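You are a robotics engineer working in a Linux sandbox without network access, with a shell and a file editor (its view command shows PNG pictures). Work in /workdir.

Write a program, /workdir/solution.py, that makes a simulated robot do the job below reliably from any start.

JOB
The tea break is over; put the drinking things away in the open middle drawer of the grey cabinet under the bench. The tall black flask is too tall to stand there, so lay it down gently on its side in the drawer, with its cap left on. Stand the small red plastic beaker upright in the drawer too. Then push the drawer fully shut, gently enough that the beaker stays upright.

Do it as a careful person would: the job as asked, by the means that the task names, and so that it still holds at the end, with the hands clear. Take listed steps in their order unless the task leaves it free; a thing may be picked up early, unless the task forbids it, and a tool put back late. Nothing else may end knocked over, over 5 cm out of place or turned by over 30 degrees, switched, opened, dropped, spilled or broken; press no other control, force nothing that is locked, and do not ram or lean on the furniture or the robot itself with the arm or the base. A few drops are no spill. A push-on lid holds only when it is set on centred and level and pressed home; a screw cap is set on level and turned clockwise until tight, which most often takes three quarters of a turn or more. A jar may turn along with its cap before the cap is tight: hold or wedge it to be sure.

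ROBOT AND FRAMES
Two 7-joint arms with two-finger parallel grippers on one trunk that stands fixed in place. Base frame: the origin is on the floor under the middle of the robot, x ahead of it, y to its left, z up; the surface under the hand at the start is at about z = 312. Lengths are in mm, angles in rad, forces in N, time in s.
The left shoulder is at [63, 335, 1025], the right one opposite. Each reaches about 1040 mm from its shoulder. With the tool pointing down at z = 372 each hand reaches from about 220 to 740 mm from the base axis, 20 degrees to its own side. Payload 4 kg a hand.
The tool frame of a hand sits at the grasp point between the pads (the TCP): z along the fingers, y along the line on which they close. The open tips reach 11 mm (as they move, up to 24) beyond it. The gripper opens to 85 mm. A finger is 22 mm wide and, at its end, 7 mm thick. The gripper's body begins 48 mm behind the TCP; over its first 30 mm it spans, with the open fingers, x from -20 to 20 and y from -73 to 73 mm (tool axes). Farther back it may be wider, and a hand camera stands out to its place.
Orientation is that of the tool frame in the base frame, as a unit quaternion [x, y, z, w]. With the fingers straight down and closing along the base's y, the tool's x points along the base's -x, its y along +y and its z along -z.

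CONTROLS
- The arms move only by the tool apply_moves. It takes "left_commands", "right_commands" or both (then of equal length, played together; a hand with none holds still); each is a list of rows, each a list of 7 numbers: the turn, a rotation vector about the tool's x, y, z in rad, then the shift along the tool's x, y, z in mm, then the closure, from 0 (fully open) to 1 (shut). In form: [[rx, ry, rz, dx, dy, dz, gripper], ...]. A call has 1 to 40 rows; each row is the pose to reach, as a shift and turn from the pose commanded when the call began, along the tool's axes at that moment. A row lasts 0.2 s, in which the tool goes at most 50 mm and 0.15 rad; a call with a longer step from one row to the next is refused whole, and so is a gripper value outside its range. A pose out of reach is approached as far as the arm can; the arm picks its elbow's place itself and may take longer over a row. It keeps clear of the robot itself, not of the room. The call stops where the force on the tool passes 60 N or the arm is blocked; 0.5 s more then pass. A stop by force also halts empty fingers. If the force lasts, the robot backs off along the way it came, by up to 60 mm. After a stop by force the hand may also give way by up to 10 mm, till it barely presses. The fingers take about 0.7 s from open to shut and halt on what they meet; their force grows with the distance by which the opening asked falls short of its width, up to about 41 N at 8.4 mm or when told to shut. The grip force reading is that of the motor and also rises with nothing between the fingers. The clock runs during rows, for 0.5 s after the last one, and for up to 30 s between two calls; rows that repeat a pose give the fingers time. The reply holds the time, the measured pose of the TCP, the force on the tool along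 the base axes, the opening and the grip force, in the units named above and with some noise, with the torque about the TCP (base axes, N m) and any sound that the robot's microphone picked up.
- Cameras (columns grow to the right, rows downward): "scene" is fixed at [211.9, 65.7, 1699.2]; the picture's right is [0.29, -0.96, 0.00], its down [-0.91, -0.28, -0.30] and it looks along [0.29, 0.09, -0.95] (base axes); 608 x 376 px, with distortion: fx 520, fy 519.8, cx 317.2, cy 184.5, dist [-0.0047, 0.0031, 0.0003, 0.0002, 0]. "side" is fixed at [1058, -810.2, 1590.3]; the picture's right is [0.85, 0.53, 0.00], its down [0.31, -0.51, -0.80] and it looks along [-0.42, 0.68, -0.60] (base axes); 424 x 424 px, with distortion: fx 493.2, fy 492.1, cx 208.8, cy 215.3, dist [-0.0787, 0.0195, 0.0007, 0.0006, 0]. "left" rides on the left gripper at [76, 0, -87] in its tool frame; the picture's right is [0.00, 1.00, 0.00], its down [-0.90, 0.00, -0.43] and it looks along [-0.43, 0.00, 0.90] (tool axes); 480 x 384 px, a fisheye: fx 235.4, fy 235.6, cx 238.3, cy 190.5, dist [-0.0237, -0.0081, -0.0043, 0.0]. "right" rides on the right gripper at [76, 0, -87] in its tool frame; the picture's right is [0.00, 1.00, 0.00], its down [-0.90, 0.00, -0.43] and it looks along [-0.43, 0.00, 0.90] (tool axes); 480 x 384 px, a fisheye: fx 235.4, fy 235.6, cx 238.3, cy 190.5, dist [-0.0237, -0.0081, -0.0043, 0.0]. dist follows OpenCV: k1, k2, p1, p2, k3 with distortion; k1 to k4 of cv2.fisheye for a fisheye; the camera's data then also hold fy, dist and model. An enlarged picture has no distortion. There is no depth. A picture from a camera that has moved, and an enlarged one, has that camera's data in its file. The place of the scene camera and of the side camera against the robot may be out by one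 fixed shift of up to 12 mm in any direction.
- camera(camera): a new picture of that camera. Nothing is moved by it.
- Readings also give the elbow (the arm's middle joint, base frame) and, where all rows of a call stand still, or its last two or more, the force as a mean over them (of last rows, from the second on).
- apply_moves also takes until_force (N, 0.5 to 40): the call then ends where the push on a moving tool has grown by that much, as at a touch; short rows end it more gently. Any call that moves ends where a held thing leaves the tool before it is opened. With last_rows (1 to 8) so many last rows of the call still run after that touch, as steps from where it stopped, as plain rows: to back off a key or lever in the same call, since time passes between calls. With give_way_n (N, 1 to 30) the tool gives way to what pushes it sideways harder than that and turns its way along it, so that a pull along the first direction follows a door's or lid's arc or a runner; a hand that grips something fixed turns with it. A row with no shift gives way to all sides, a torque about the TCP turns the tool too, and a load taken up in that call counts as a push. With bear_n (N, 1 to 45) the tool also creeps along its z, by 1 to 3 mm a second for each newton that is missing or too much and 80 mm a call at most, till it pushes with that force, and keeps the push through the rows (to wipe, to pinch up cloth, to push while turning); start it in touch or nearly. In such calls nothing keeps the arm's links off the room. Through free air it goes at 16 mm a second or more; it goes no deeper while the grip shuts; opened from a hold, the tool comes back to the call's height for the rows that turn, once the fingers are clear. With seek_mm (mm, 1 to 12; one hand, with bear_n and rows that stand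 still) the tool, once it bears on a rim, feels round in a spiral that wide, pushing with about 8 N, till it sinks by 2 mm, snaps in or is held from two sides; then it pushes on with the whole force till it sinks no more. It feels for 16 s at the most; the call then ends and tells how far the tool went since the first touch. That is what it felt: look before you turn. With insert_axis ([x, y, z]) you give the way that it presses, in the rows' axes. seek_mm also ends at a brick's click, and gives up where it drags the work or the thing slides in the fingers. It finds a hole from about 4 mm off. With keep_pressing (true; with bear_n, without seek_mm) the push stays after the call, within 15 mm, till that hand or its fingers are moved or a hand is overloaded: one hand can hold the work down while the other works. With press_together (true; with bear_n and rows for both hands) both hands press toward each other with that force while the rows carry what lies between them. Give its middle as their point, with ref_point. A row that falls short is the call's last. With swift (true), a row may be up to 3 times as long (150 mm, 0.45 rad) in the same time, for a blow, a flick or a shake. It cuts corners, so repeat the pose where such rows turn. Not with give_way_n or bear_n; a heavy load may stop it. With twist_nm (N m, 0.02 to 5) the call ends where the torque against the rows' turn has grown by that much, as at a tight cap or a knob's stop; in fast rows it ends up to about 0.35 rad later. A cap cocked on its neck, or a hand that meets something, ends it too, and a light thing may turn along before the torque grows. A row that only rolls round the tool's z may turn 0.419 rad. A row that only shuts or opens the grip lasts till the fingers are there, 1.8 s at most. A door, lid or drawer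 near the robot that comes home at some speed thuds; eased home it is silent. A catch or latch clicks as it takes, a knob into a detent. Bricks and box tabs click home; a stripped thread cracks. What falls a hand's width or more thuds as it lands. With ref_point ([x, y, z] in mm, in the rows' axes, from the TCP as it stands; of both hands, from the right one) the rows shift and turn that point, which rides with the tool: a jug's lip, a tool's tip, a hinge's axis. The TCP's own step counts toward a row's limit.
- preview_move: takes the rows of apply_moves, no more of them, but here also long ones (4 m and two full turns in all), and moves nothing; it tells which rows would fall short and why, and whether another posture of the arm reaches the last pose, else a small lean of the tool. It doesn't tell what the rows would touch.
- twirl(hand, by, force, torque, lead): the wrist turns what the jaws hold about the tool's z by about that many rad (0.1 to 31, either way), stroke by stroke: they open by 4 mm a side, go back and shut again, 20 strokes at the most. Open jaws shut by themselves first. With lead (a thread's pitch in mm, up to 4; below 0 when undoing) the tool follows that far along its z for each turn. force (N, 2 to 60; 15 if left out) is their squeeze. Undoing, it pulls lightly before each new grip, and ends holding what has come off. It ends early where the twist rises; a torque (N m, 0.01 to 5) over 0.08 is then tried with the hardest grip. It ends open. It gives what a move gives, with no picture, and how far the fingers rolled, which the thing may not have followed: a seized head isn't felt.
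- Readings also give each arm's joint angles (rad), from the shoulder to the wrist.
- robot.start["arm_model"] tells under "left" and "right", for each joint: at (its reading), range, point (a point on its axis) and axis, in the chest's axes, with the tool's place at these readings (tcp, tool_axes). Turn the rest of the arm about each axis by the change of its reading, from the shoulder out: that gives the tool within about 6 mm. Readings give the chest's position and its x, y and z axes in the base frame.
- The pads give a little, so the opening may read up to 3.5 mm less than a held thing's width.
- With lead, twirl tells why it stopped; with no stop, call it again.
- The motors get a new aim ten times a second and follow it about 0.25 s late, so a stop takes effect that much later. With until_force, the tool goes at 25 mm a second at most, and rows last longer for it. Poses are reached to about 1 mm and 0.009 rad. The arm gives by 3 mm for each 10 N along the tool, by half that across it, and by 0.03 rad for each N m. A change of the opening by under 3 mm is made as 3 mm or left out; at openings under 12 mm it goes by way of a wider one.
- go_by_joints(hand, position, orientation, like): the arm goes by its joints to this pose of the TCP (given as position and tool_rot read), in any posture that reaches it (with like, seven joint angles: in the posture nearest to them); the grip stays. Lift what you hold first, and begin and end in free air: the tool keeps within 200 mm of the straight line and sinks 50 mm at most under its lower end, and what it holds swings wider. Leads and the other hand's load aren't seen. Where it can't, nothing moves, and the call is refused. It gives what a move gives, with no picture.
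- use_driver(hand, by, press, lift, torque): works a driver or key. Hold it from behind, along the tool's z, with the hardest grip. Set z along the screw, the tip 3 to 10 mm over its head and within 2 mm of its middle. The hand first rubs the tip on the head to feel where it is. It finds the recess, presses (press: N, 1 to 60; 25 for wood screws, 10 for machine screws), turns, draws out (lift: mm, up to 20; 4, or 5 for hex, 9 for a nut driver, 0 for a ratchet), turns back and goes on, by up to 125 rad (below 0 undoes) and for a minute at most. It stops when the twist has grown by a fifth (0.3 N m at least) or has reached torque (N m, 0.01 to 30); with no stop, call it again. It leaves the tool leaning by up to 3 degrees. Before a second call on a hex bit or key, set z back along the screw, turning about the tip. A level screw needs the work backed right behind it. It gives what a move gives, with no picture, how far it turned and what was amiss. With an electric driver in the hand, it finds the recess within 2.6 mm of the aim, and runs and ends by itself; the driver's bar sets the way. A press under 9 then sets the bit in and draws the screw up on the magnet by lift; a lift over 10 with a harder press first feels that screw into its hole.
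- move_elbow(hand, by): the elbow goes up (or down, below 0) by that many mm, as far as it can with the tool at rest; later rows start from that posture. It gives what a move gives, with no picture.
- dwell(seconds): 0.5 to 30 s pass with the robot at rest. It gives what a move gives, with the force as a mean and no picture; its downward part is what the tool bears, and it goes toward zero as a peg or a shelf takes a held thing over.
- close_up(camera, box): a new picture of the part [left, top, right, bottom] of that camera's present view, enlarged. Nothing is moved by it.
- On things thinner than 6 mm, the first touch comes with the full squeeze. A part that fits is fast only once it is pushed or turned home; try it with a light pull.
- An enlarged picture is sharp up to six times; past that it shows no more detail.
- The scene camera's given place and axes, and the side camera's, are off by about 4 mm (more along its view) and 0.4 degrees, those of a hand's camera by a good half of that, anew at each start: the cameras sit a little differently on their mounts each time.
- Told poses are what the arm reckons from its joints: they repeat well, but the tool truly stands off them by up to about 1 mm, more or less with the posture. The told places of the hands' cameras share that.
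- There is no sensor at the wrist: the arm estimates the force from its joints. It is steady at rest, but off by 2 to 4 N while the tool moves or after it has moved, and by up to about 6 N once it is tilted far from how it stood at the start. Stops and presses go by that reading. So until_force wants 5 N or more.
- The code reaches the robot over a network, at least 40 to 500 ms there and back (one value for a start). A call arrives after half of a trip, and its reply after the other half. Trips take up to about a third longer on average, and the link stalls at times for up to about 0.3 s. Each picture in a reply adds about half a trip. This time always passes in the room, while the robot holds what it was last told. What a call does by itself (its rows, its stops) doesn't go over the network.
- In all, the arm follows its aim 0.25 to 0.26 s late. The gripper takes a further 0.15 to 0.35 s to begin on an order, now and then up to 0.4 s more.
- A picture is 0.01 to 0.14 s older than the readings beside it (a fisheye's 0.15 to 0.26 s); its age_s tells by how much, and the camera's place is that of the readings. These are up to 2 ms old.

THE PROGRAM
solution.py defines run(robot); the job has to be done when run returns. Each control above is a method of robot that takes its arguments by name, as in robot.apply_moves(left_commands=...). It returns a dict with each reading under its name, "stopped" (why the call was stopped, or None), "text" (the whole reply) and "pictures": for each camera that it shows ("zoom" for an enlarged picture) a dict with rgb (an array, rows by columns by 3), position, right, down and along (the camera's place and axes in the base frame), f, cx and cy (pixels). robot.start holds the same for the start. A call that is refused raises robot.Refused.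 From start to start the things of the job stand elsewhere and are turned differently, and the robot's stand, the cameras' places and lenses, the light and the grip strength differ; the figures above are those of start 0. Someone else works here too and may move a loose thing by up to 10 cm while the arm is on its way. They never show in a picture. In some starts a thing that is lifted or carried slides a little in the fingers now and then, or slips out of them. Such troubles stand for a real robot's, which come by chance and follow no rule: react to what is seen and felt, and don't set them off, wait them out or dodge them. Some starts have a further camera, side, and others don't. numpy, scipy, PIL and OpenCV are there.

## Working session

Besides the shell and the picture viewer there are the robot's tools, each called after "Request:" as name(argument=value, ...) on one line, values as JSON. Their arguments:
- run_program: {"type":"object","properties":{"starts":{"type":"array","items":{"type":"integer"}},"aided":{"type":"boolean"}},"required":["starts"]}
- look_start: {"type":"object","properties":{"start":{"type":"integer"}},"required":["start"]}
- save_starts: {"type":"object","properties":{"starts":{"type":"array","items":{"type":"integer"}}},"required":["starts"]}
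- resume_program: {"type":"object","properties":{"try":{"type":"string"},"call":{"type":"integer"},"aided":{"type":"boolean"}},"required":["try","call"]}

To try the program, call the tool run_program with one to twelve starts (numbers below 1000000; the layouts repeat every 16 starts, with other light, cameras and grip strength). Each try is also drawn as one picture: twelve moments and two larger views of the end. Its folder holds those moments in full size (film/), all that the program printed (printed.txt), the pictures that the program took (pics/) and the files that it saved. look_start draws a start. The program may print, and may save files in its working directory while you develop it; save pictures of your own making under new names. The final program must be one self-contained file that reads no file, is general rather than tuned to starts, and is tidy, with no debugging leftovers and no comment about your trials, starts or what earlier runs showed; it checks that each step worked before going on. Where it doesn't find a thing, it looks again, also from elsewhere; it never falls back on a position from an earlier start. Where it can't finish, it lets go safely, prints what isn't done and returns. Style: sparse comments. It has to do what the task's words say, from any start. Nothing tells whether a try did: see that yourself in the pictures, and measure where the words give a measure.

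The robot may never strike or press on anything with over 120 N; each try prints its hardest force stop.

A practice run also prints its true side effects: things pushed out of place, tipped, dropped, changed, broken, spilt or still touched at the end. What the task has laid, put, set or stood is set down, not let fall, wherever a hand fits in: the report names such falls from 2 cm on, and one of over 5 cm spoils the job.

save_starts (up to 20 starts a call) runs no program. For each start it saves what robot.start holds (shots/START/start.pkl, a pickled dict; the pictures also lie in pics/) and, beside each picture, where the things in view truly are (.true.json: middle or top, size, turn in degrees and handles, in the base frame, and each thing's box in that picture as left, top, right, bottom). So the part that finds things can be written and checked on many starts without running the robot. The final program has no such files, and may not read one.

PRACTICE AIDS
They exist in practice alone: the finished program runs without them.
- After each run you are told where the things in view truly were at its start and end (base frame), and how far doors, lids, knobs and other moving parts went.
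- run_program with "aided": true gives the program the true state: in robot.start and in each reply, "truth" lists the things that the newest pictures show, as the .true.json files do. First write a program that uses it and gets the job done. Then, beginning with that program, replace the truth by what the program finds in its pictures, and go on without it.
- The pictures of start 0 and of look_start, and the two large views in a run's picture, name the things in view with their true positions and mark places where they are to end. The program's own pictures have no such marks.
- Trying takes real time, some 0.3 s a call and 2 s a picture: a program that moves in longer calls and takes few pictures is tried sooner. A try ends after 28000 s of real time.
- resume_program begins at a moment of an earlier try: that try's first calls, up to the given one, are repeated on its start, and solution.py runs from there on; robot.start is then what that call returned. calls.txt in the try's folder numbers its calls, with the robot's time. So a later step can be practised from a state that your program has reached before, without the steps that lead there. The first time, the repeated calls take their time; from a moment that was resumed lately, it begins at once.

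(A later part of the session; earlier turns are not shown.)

View /workdir/dev/last_028_029.png

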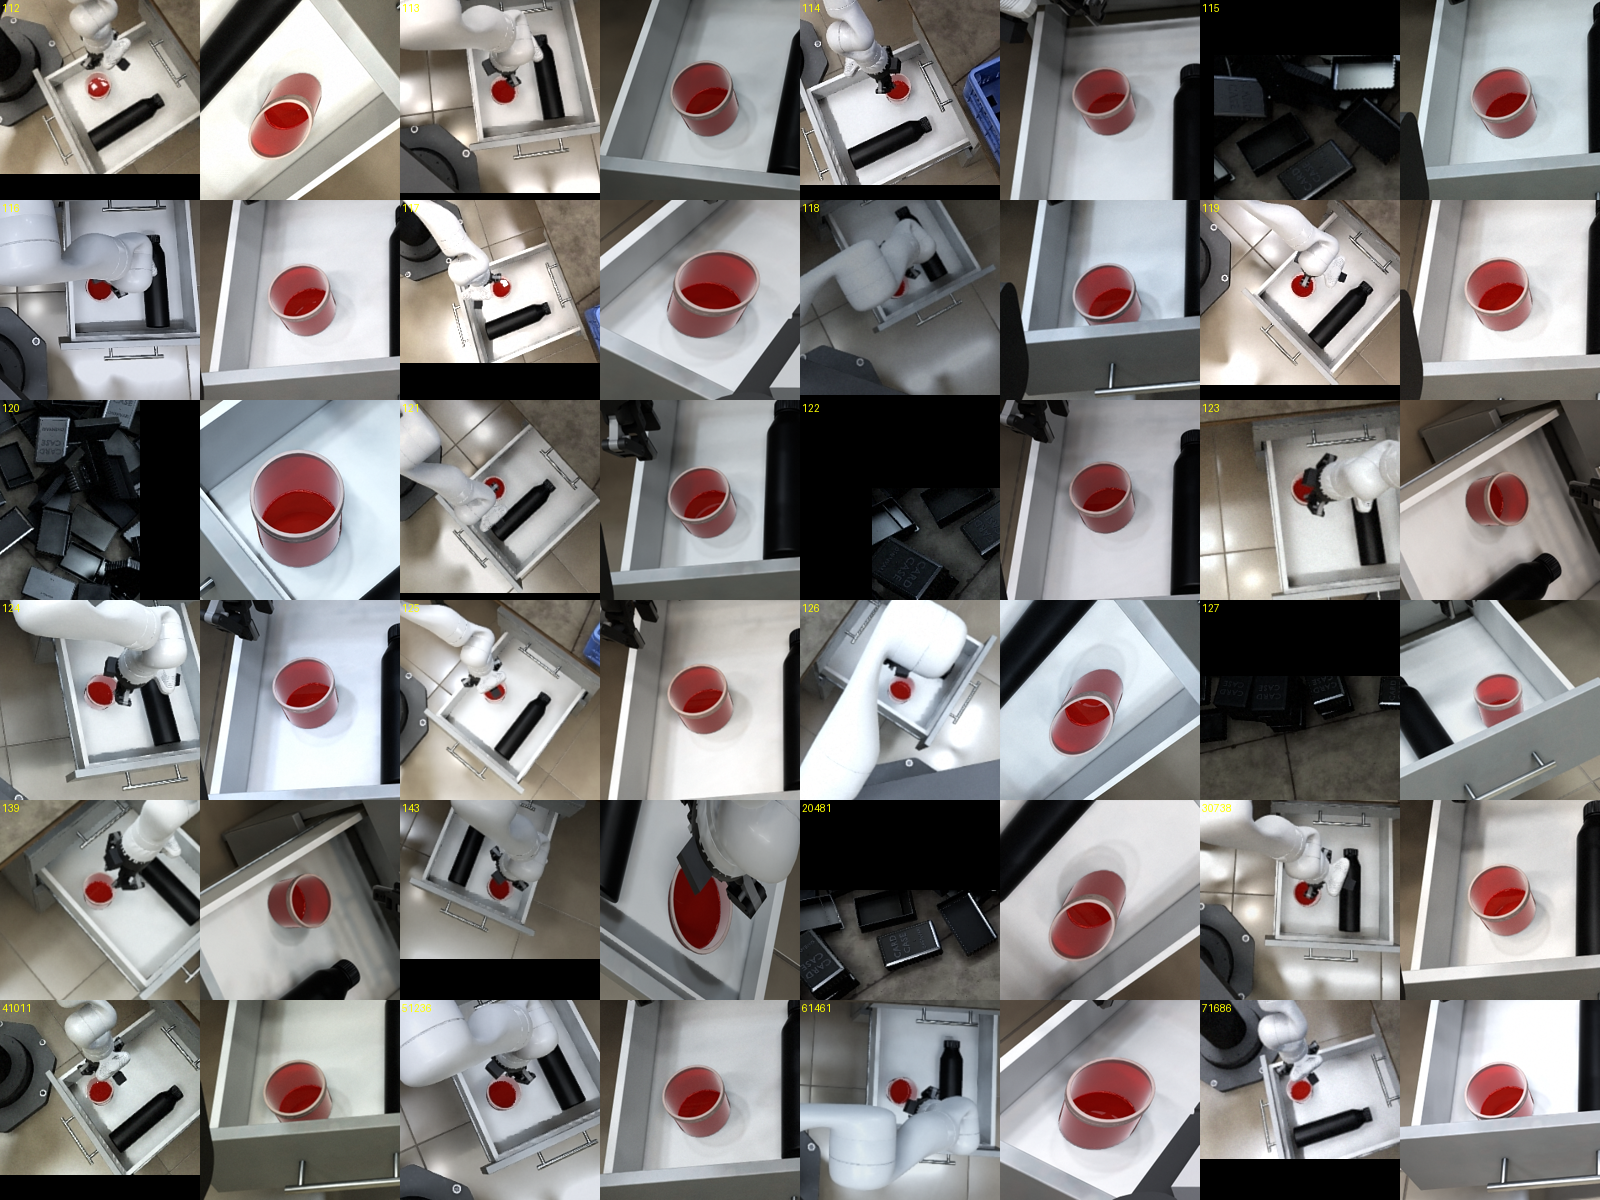

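Request:
run_program(starts=[200007,213448,226889,240330,253771,267212,280653,294094,307535,320976,334417,347858])

```text
start 200007: the program ran to its end; ended at 318 s after 154 calls; force stops 0; side effects: none; picture: runs/030_start200007/film.png
truly, at the start (base frame, mm): black flask middle [455.0, 336.0, 911.0], turned 167.0 degrees; middle grey cabinet drawer inside top [639.0, -97.0, 312.0], turned -45.0 degrees; red beaker middle [725.0, 210.0, 814.0], turned 142.0 degrees; middle grey cabinet drawer middle [593.0, -142.0, 348.0], slid to 400.0 (shut 0.0, open 455.0); flask cap middle [455.0, 336.0, 1035.0], turned 167.0 degrees
truly, at the end (base frame, mm): black flask middle [913.0, 91.0, 346.0], turned 135.0 degrees; red beaker middle [837.0, 213.0, 346.0], turned 154.0 degrees; middle grey cabinet drawer middle [876.0, 141.0, 348.0], slid to -0.0 (shut 0.0, open 455.0); top grey cabinet drawer middle [879.0, 144.0, 503.0], slid to 0.0 (shut 0.0, open 455.0); ribbed case lid middle [555.0, 652.0, 869.0], turned 45.0 degrees; card case middle [555.0, 652.0, 866.0], turned 45.0 degrees; ribbed case lid middle [553.0, 654.0, 844.0], turned 49.0 degrees; ribbed case lid middle [506.0, 743.0, 844.0], turned 37.0 degrees
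truly, parts that move: middle grey cabinet drawer slides from 0 (shut) to 455 (open) mm: 400 at the start, 0 to 400 on the way, -0 at the end; top grey cabinet drawer slides from 0 (shut) to 455 (open) mm: 0 at the start, 0 to 0 on the way, 0 at the end; bottom grey cabinet drawer slides from 0 (shut) to 455 (open) mm: 0 at the start, 0 to 0 on the way, 0 at the end
The flask and the beaker are in the drawer, and the drawer is shut.

start 213448: the program ran to its end; ended at 410 s after 206 calls; force stops 0; side effects: none; picture: runs/030_start213448/film.png
truly, at the start (base frame, mm): black flask middle [499.0, 270.0, 911.0], turned 30.0 degrees; middle grey cabinet drawer inside top [674.0, -132.0, 312.0], turned -45.0 degrees; red beaker middle [735.0, 106.0, 814.0], turned -15.0 degrees; middle grey cabinet drawer middle [629.0, -177.0, 348.0], slid to 400.0 (shut 0.0, open 455.0); flask cap middle [499.0, 270.0, 1035.0], turned 30.0 degrees
truly, at the end (base frame, mm): black flask middle [950.0, 51.0, 346.0], turned -45.0 degrees; red beaker middle [792.0, 96.0, 346.0], turned -54.0 degrees; middle grey cabinet drawer middle [911.0, 106.0, 348.0], slid to -0.0 (shut 0.0, open 455.0); top grey cabinet drawer middle [914.0, 108.0, 503.0], slid to 0.0 (shut 0.0, open 455.0); ribbed case lid middle [590.0, 617.0, 869.0], turned 45.0 degrees; card case middle [590.0, 617.0, 866.0], turned 45.0 degrees; ribbed case lid middle [541.0, 708.0, 844.0], turned 37.0 degrees
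truly, parts that move: middle grey cabinet drawer slides from 0 (shut) to 455 (open) mm: 400 at the start, 0 to 400 on the way, -0 at the end; top grey cabinet drawer slides from 0 (shut) to 455 (open) mm: 0 at the start, 0 to 0 on the way, 0 at the end; bottom grey cabinet drawer slides from 0 (shut) to 455 (open) mm: 0 at the start, 0 to 0 on the way, 0 at the end
The flask needs another go: it slid in the fingers.
The flask needs another go: it slid in the fingers.
The flask and the beaker are in the drawer, and the drawer is shut.

start 226889: the program ran to its end; ended at 350 s after 179 calls; force stops 0; side effects: none; picture: runs/030_start226889/film.png
truly, at the start (base frame, mm): black flask middle [441.0, 393.0, 911.0], turned -118.0 degrees; middle grey cabinet drawer inside top [603.0, -62.0, 312.0], turned -45.0 degrees; red beaker middle [695.0, 224.0, 814.0], turned -78.0 degrees; middle grey cabinet drawer middle [558.0, -107.0, 348.0], slid to 400.0 (shut 0.0, open 455.0); flask cap middle [441.0, 393.0, 1035.0], turned -118.0 degrees
truly, at the end (base frame, mm): black flask middle [878.0, 128.0, 346.0], turned 135.0 degrees; red beaker middle [717.0, 170.0, 346.0], turned -143.0 degrees; middle grey cabinet drawer middle [841.0, 176.0, 348.0], slid to -0.0 (shut 0.0, open 455.0); top grey cabinet drawer middle [843.0, 179.0, 503.0], slid to 0.0 (shut 0.0, open 455.0); ribbed case lid middle [520.0, 687.0, 869.0], turned 45.0 degrees; card case middle [520.0, 687.0, 866.0], turned 45.0 degrees; ribbed case lid middle [518.0, 690.0, 844.0], turned 49.0 degrees; card case middle [518.0, 690.0, 841.0], turned 49.0 degrees; ribbed case lid middle [471.0, 778.0, 844.0], turned 37.0 degrees
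truly, parts that move: middle grey cabinet drawer slides from 0 (shut) to 455 (open) mm: 400 at the start, 0 to 400 on the way, -0 at the end; top grey cabinet drawer slides from 0 (shut) to 455 (open) mm: 0 at the start, 0 to 0 on the way, 0 at the end; bottom grey cabinet drawer slides from 0 (shut) to 455 (open) mm: 0 at the start, 0 to 0 on the way, 0 at the end
The flask needs another go: it slid in the fingers.
The flask and the beaker are in the drawer, and the drawer is shut.

start 240330: the program ran to its end; ended at 394 s after 196 calls; force stops 0; side effects: none; picture: runs/030_start240330/film.png
truly, at the start (base frame, mm): black flask middle [499.0, 252.0, 911.0], turned -12.0 degrees; middle grey cabinet drawer inside top [639.0, -97.0, 312.0], turned -45.0 degrees; red beaker middle [664.0, 379.0, 814.0], turned 92.0 degrees; middle grey cabinet drawer middle [593.0, -142.0, 348.0], slid to 400.0 (shut 0.0, open 455.0); flask cap middle [499.0, 252.0, 1035.0], turned -12.0 degrees; ribbed case lid middle [656.0, 600.0, 844.0], turned 63.0 degrees
truly, at the end (base frame, mm): black flask middle [917.0, 90.0, 346.0], turned -46.0 degrees; red beaker middle [782.0, 183.0, 346.0], turned 52.0 degrees; middle grey cabinet drawer middle [876.0, 141.0, 348.0], slid to -0.0 (shut 0.0, open 455.0); top grey cabinet drawer middle [879.0, 144.0, 503.0], slid to 0.0 (shut 0.0, open 455.0); ribbed case lid middle [555.0, 652.0, 869.0], turned 45.0 degrees; card case middle [555.0, 652.0, 866.0], turned 45.0 degrees; ribbed case lid middle [553.0, 654.0, 844.0], turned 49.0 degrees; ribbed case lid middle [506.0, 743.0, 844.0], turned 37.0 degrees
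truly, parts that move: middle grey cabinet drawer slides from 0 (shut) to 455 (open) mm: 400 at the start, 0 to 400 on the way, -0 at the end; top grey cabinet drawer slides from 0 (shut) to 455 (open) mm: 0 at the start, 0 to 0 on the way, 0 at the end; bottom grey cabinet drawer slides from 0 (shut) to 455 (open) mm: 0 at the start, 0 to 0 on the way, 0 at the end
The beaker needs another go: it slipped out of the fingers.
The beaker needs another go: it is not where it was.
The flask and the beaker are in the drawer, and the drawer is shut.

start 253771: the program ran to its end; ended at 334 s after 145 calls; force stops 0; side effects: none; picture: runs/030_start253771/film.png
truly, at the start (base frame, mm): black flask middle [897.0, 1.0, 911.0], turned -29.0 degrees; middle grey cabinet drawer inside top [504.0, -179.0, 312.0], turned -135.0 degrees; red beaker middle [817.0, -154.0, 814.0], turned -83.0 degrees; middle grey cabinet drawer middle [459.0, -133.0, 348.0], slid to 400.0 (shut 0.0, open 455.0); finished case crate middle [474.0, -587.0, 865.0], turned -135.0 degrees; ribbed case lid middle [593.0, -545.0, 831.0], turned -43.0 degrees; card case middle [593.0, -545.0, 828.0], turned -43.0 degrees; ribbed case lid middle [594.0, -544.0, 806.0], turned -45.0 degrees; ribbed case lid middle [528.0, -611.0, 806.0], turned -42.0 degrees; card case middle [528.0, -611.0, 803.0], turned -42.0 degrees
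truly, at the end (base frame, mm): black flask middle [694.0, -458.0, 346.0], turned -134.0 degrees; red beaker middle [816.0, -383.0, 346.0], turned -172.0 degrees; middle grey cabinet drawer middle [742.0, -416.0, 348.0], slid to -0.0 (shut 0.0, open 455.0); top grey cabinet drawer middle [744.0, -419.0, 503.0], slid to 0.0 (shut 0.0, open 455.0)
truly, parts that move: middle grey cabinet drawer slides from 0 (shut) to 455 (open) mm: 400 at the start, 0 to 400 on the way, -0 at the end; top grey cabinet drawer slides from 0 (shut) to 455 (open) mm: 0 at the start, 0 to 0 on the way, 0 at the end; bottom grey cabinet drawer slides from 0 (shut) to 455 (open) mm: 0 at the start, 0 to 0 on the way, 0 at the end
The flask and the beaker are in the drawer, and the drawer is shut.

start 267212: the program ran to its end; ended at 391 s after 172 calls; force stops 0; side effects: none; picture: runs/030_start267212/film.png
truly, at the start (base frame, mm): black flask middle [486.0, 350.0, 911.0], turned 82.0 degrees; middle grey cabinet drawer inside top [639.0, -97.0, 312.0], turned -45.0 degrees; red beaker middle [621.0, 199.0, 814.0], turned 54.0 degrees; middle grey cabinet drawer middle [593.0, -142.0, 348.0], slid to 400.0 (shut 0.0, open 455.0); flask cap middle [486.0, 349.0, 1035.0], turned 82.0 degrees; ribbed case lid middle [555.0, 652.0, 869.0], turned 45.0 degrees; ribbed case lid middle [656.0, 600.0, 844.0], turned 63.0 degrees; card case middle [555.0, 652.0, 866.0], turned 45.0 degrees; card case middle [656.0, 600.0, 841.0], turned 63.0 degrees; ribbed case lid middle [553.0, 654.0, 844.0], turned 49.0 degrees
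truly, at the end (base frame, mm): black flask middle [912.0, 86.0, 346.0], turned -45.0 degrees; red beaker middle [794.0, 176.0, 346.0], turned 74.0 degrees; middle grey cabinet drawer middle [876.0, 141.0, 348.0], slid to -0.0 (shut 0.0, open 455.0); top grey cabinet drawer middle [879.0, 144.0, 503.0], slid to 0.0 (shut 0.0, open 455.0); ribbed case lid middle [555.0, 652.0, 869.0], turned 45.0 degrees; card case middle [555.0, 652.0, 866.0], turned 45.0 degrees; ribbed case lid middle [553.0, 654.0, 844.0], turned 49.0 degrees; ribbed case lid middle [506.0, 743.0, 844.0], turned 37.0 degrees
truly, parts that move: middle grey cabinet drawer slides from 0 (shut) to 455 (open) mm: 400 at the start, 0 to 400 on the way, -0 at the end; top grey cabinet drawer slides from 0 (shut) to 455 (open) mm: 0 at the start, 0 to 0 on the way, 0 at the end; bottom grey cabinet drawer slides from 0 (shut) to 455 (open) mm: 0 at the start, 0 to 0 on the way, 0 at the end
The beaker needs another go: it slipped out of the fingers.
The flask and the beaker are in the drawer, and the drawer is shut.

start 280653: the program ran to its end; ended at 380 s after 175 calls; force stops 0; side effects: none; picture: runs/030_start280653/film.png
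truly, at the start (base frame, mm): black flask middle [636.0, 327.0, 911.0], turned -56.0 degrees; middle grey cabinet drawer inside top [603.0, -61.0, 312.0], turned -45.0 degrees; red beaker middle [726.0, 96.0, 814.0], turned -132.0 degrees; middle grey cabinet drawer middle [558.0, -107.0, 348.0], slid to 400.0 (shut 0.0, open 455.0); ribbed case lid middle [519.0, 688.0, 869.0], turned 45.0 degrees; card case middle [519.0, 688.0, 866.0], turned 45.0 degrees; ribbed case lid middle [518.0, 690.0, 844.0], turned 49.0 degrees; ribbed case lid middle [470.0, 778.0, 844.0], turned 37.0 degrees; card case middle [518.0, 690.0, 841.0], turned 49.0 degrees; card case middle [470.0, 778.0, 841.0], turned 37.0 degrees; ribbed case lid middle [521.0, 691.0, 819.0], turned 45.0 degrees; ribbed case lid middle [333.0, 806.0, 791.0], turned -39.0 degrees; ribbed case lid middle [473.0, 778.0, 819.0], turned 39.0 degrees; card case middle [521.0, 691.0, 816.0], turned 45.0 degrees; ribbed case lid middle [521.0, 690.0, 794.0], turned 48.0 degrees; card case middle [473.0, 778.0, 816.0], turned 39.0 degrees
truly, at the end (base frame, mm): black flask middle [889.0, 116.0, 346.0], turned -45.0 degrees; red beaker middle [758.0, 209.0, 346.0], turned -90.0 degrees; middle grey cabinet drawer middle [840.0, 176.0, 348.0], slid to -0.0 (shut 0.0, open 455.0); top grey cabinet drawer middle [843.0, 179.0, 503.0], slid to 0.0 (shut 0.0, open 455.0); ribbed case lid middle [519.0, 688.0, 869.0], turned 45.0 degrees; card case middle [519.0, 688.0, 866.0], turned 45.0 degrees; ribbed case lid middle [518.0, 690.0, 844.0], turned 49.0 degrees; card case middle [518.0, 690.0, 841.0], turned 49.0 degrees; ribbed case lid middle [470.0, 778.0, 844.0], turned 37.0 degrees
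truly, parts that move: middle grey cabinet drawer slides from 0 (shut) to 455 (open) mm: 400 at the start, 0 to 400 on the way, -0 at the end; top grey cabinet drawer slides from 0 (shut) to 455 (open) mm: 0 at the start, 0 to 0 on the way, 0 at the end; bottom grey cabinet drawer slides from 0 (shut) to 455 (open) mm: 0 at the start, 0 to 0 on the way, 0 at the end
The flask needs another go: it is not where it was.
The flask and the beaker are in the drawer, and the drawer is shut.

start 294094: the program ran to its end; ended at 367 s after 191 calls; force stops 0; side effects: none; picture: runs/030_start294094/film.png
truly, at the start (base frame, mm): black flask middle [377.0, 367.0, 911.0], turned 148.0 degrees; middle grey cabinet drawer inside top [568.0, -26.0, 312.0], turned -45.0 degrees; red beaker middle [717.0, 293.0, 814.0], turned 62.0 degrees; middle grey cabinet drawer middle [522.0, -72.0, 348.0], slid to 400.0 (shut 0.0, open 455.0); flask cap middle [377.0, 367.0, 1035.0], turned 148.0 degrees
truly, at the end (base frame, mm): black flask middle [842.0, 164.0, 346.0], turned 135.0 degrees; red beaker middle [724.0, 243.0, 346.0], turned -32.0 degrees; middle grey cabinet drawer middle [805.0, 211.0, 348.0], slid to -0.0 (shut 0.0, open 455.0); top grey cabinet drawer middle [808.0, 214.0, 503.0], slid to 0.0 (shut 0.0, open 455.0); ribbed case lid middle [484.0, 723.0, 869.0], turned 45.0 degrees; card case middle [484.0, 723.0, 866.0], turned 45.0 degrees; ribbed case lid middle [483.0, 725.0, 844.0], turned 49.0 degrees; card case middle [483.0, 725.0, 841.0], turned 49.0 degrees; ribbed case lid middle [435.0, 814.0, 844.0], turned 37.0 degrees; ribbed case lid middle [486.0, 726.0, 819.0], turned 45.0 degrees; card case middle [435.0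, 814.0, 841.0], turned 37.0 degrees
truly, parts that move: middle grey cabinet drawer slides from 0 (shut) to 455 (open) mm: 400 at the start, 0 to 400 on the way, -0 at the end; top grey cabinet drawer slides from 0 (shut) to 455 (open) mm: 0 at the start, 0 to 0 on the way, 0 at the end; bottom grey cabinet drawer slides from 0 (shut) to 455 (open) mm: 0 at the start, 0 to 0 on the way, 0 at the end
The beaker needs another go: it slipped out of the fingers.
The flask and the beaker are in the drawer, and the drawer is shut.

start 307535: the program ran to its end; ended at 366 s after 179 calls; force stops 0; side effects: none; picture: runs/030_start307535/film.png
truly, at the start (base frame, mm): black flask middle [268.0, 587.0, 911.0], turned 83.0 degrees; middle grey cabinet drawer inside top [520.0, 433.0, 312.0], turned 0.0 degrees; red beaker middle [492.0, 671.0, 814.0], turned -47.0 degrees; middle grey cabinet drawer middle [520.0, 369.0, 348.0], slid to 400.0 (shut 0.0, open 455.0); flask cap middle [268.0, 587.0, 1035.0], turned 83.0 degrees; ribbed case lid middle [39.0, 938.0, 844.0], turned 108.0 degrees; card case middle [39.0, 938.0, 841.0], turned 108.0 degrees; ribbed case lid middle [221.0, 933.0, 791.0], turned -3.0 degrees; ribbed case lid middle [-69.0, 904.0, 869.0], turned 90.0 degrees; ribbed case lid middle [37.0, 941.0, 819.0], turned 104.0 degrees; card case middle [-69.0, 904.0, 866.0], turned 90.0 degrees; card case middle [37.0, 941.0, 816.0], turned 104.0 degrees; ribbed case lid middle [-71.0, 904.0, 844.0], turned 94.0 degrees; ribbed case lid middle [37.0, 942.0, 794.0], turned 108.0 degrees; card case middle [-71.0, 904.0, 841.0], turned 94.0 degrees; ribbed case lid middle [354.0, 922.0, 806.0], turned 99.0 degrees
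truly, at the end (base frame, mm): black flask middle [449.0, 766.0, 346.0], turned 0.0 degrees; red beaker middle [597.0, 736.0, 346.0], turned -117.0 degrees; middle grey cabinet drawer middle [520.0, 769.0, 348.0], slid to -0.0 (shut 0.0, open 455.0); top grey cabinet drawer middle [520.0, 773.0, 503.0], slid to 0.0 (shut 0.0, open 455.0)
truly, parts that move: middle grey cabinet drawer slides from 0 (shut) to 455 (open) mm: 400 at the start, 0 to 400 on the way, -0 at the end; top grey cabinet drawer slides from 0 (shut) to 455 (open) mm: 0 at the start, 0 to 0 on the way, 0 at the end; bottom grey cabinet drawer slides from 0 (shut) to 455 (open) mm: 0 at the start, 0 to 0 on the way, 0 at the end
The beaker needs another go: it is not where it was.
The flask and the beaker are in the drawer, and the drawer is shut.

start 320976: the program ran to its end; ended at 368 s after 170 calls; force stops 0; side effects: none; picture: runs/030_start320976/film.png
truly, at the start (base frame, mm): black flask middle [491.0, 274.0, 911.0], turned -171.0 degrees; middle grey cabinet drawer inside top [568.0, -26.0, 312.0], turned -45.0 degrees; red beaker middle [668.0, 242.0, 814.0], turned 37.0 degrees; middle grey cabinet drawer middle [522.0, -72.0, 348.0], slid to 400.0 (shut 0.0, open 455.0); flask cap middle [491.0, 274.0, 1035.0], turned -171.0 degrees
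truly, at the end (base frame, mm): black flask middle [842.0, 152.0, 346.0], turned 135.0 degrees; red beaker middle [723.0, 243.0, 346.0], turned -25.0 degrees; middle grey cabinet drawer middle [805.0, 211.0, 348.0], slid to -0.0 (shut 0.0, open 455.0); top grey cabinet drawer middle [808.0, 214.0, 503.0], slid to 0.0 (shut 0.0, open 455.0); ribbed case lid middle [484.0, 723.0, 869.0], turned 45.0 degrees; card case middle [484.0, 723.0, 866.0], turned 45.0 degrees; ribbed case lid middle [483.0, 725.0, 844.0], turned 49.0 degrees; card case middle [483.0, 725.0, 841.0], turned 49.0 degrees; ribbed case lid middle [486.0, 726.0, 819.0], turned 45.0 degrees
truly, parts that move: middle grey cabinet drawer slides from 0 (shut) to 455 (open) mm: 400 at the start, 0 to 400 on the way, -0 at the end; top grey cabinet drawer slides from 0 (shut) to 455 (open) mm: 0 at the start, 0 to 0 on the way, 0 at the end; bottom grey cabinet drawer slides from 0 (shut) to 455 (open) mm: 0 at the start, 0 to 0 on the way, 0 at the end
The flask needs another go: it slid in the fingers.
The flask needs another go: it slid in the fingers.
The flask and the beaker are in the drawer, and the drawer is shut.

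start 334417: the program ran to its end; ended at 395 s after 183 calls; force stops 0; side effects: none; picture: runs/030_start334417/film.png
truly, at the start (base frame, mm): black flask middle [605.0, 166.0, 911.0], turned 78.0 degrees; middle grey cabinet drawer inside top [568.0, -26.0, 312.0], turned -45.0 degrees; red beaker middle [726.0, 314.0, 814.0], turned -155.0 degrees; middle grey cabinet drawer middle [522.0, -71.0, 348.0], slid to 400.0 (shut 0.0, open 455.0); flask cap middle [605.0, 166.0, 1035.0], turned 78.0 degrees; ribbed case lid middle [796.0, 437.0, 806.0], turned 54.0 degrees
truly, at the end (base frame, mm): black flask middle [844.0, 159.0, 346.0], turned -45.0 degrees; red beaker middle [722.0, 246.0, 346.0], turned 107.0 degrees; middle grey cabinet drawer middle [805.0, 212.0, 348.0], slid to -0.0 (shut 0.0, open 455.0); top grey cabinet drawer middle [808.0, 214.0, 503.0], slid to 0.0 (shut 0.0, open 455.0); ribbed case lid middle [484.0, 723.0, 869.0], turned 45.0 degrees; card case middle [484.0, 723.0, 866.0], turned 45.0 degrees; ribbed case lid middle [482.0, 725.0, 844.0], turned 49.0 degrees; card case middle [482.0, 725.0, 841.0], turned 49.0 degrees; ribbed case lid middle [486.0, 726.0, 819.0], turned 45.0 degrees
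truly, parts that move: middle grey cabinet drawer slides from 0 (shut) to 455 (open) mm: 400 at the start, 0 to 400 on the way, -0 at the end; top grey cabinet drawer slides from 0 (shut) to 455 (open) mm: 0 at the start, 0 to 0 on the way, 0 at the end; bottom grey cabinet drawer slides from 0 (shut) to 455 (open) mm: 0 at the start, 0 to 0 on the way, 0 at the end
The flask needs another go: it slid in the fingers.
The flask needs another go: it slid in the fingers.
The beaker needs another go: it is not where it was.
The flask and the beaker are in the drawer, and the drawer is shut.

start 347858: the program ran to its end; ended at 365 s after 186 calls; force stops 0; side effects: none; picture: runs/030_start347858/film.png
truly, at the start (base frame, mm): black flask middle [529.0, 307.0, 911.0], turned -123.0 degrees; middle grey cabinet drawer inside top [603.0, -62.0, 312.0], turned -45.0 degrees; red beaker middle [801.0, 210.0, 814.0], turned -89.0 degrees; middle grey cabinet drawer middle [558.0, -107.0, 348.0], slid to 400.0 (shut 0.0, open 455.0); flask cap middle [529.0, 307.0, 1035.0], turned -123.0 degrees
truly, at the end (base frame, mm): black flask middle [878.0, 121.0, 346.0], turned 135.0 degrees; red beaker middle [764.0, 203.0, 346.0], turned -157.0 degrees; middle grey cabinet drawer middle [841.0, 176.0, 348.0], slid to -0.0 (shut 0.0, open 455.0); top grey cabinet drawer middle [843.0, 179.0, 503.0], slid to 0.0 (shut 0.0, open 455.0); ribbed case lid middle [520.0, 687.0, 869.0], turned 45.0 degrees; card case middle [520.0, 687.0, 866.0], turned 45.0 degrees; ribbed case lid middle [518.0, 690.0, 844.0], turned 49.0 degrees; card case middle [518.0, 690.0, 841.0], turned 49.0 degrees; ribbed case lid middle [471.0, 778.0, 844.0],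 turned 37.0 degrees
truly, parts that move: middle grey cabinet drawer slides from 0 (shut) to 455 (open) mm: 400 at the start, 0 to 400 on the way, -0 at the end; top grey cabinet drawer slides from 0 (shut) to 455 (open) mm: 0 at the start, 0 to 0 on the way, 0 at the end; bottom grey cabinet drawer slides from 0 (shut) to 455 (open) mm: 0 at the start, 0 to 0 on the way, 0 at the end
The flask needs another go: it slid in the fingers.
The flask and the beaker are in the drawer, and the drawer is shut.
```

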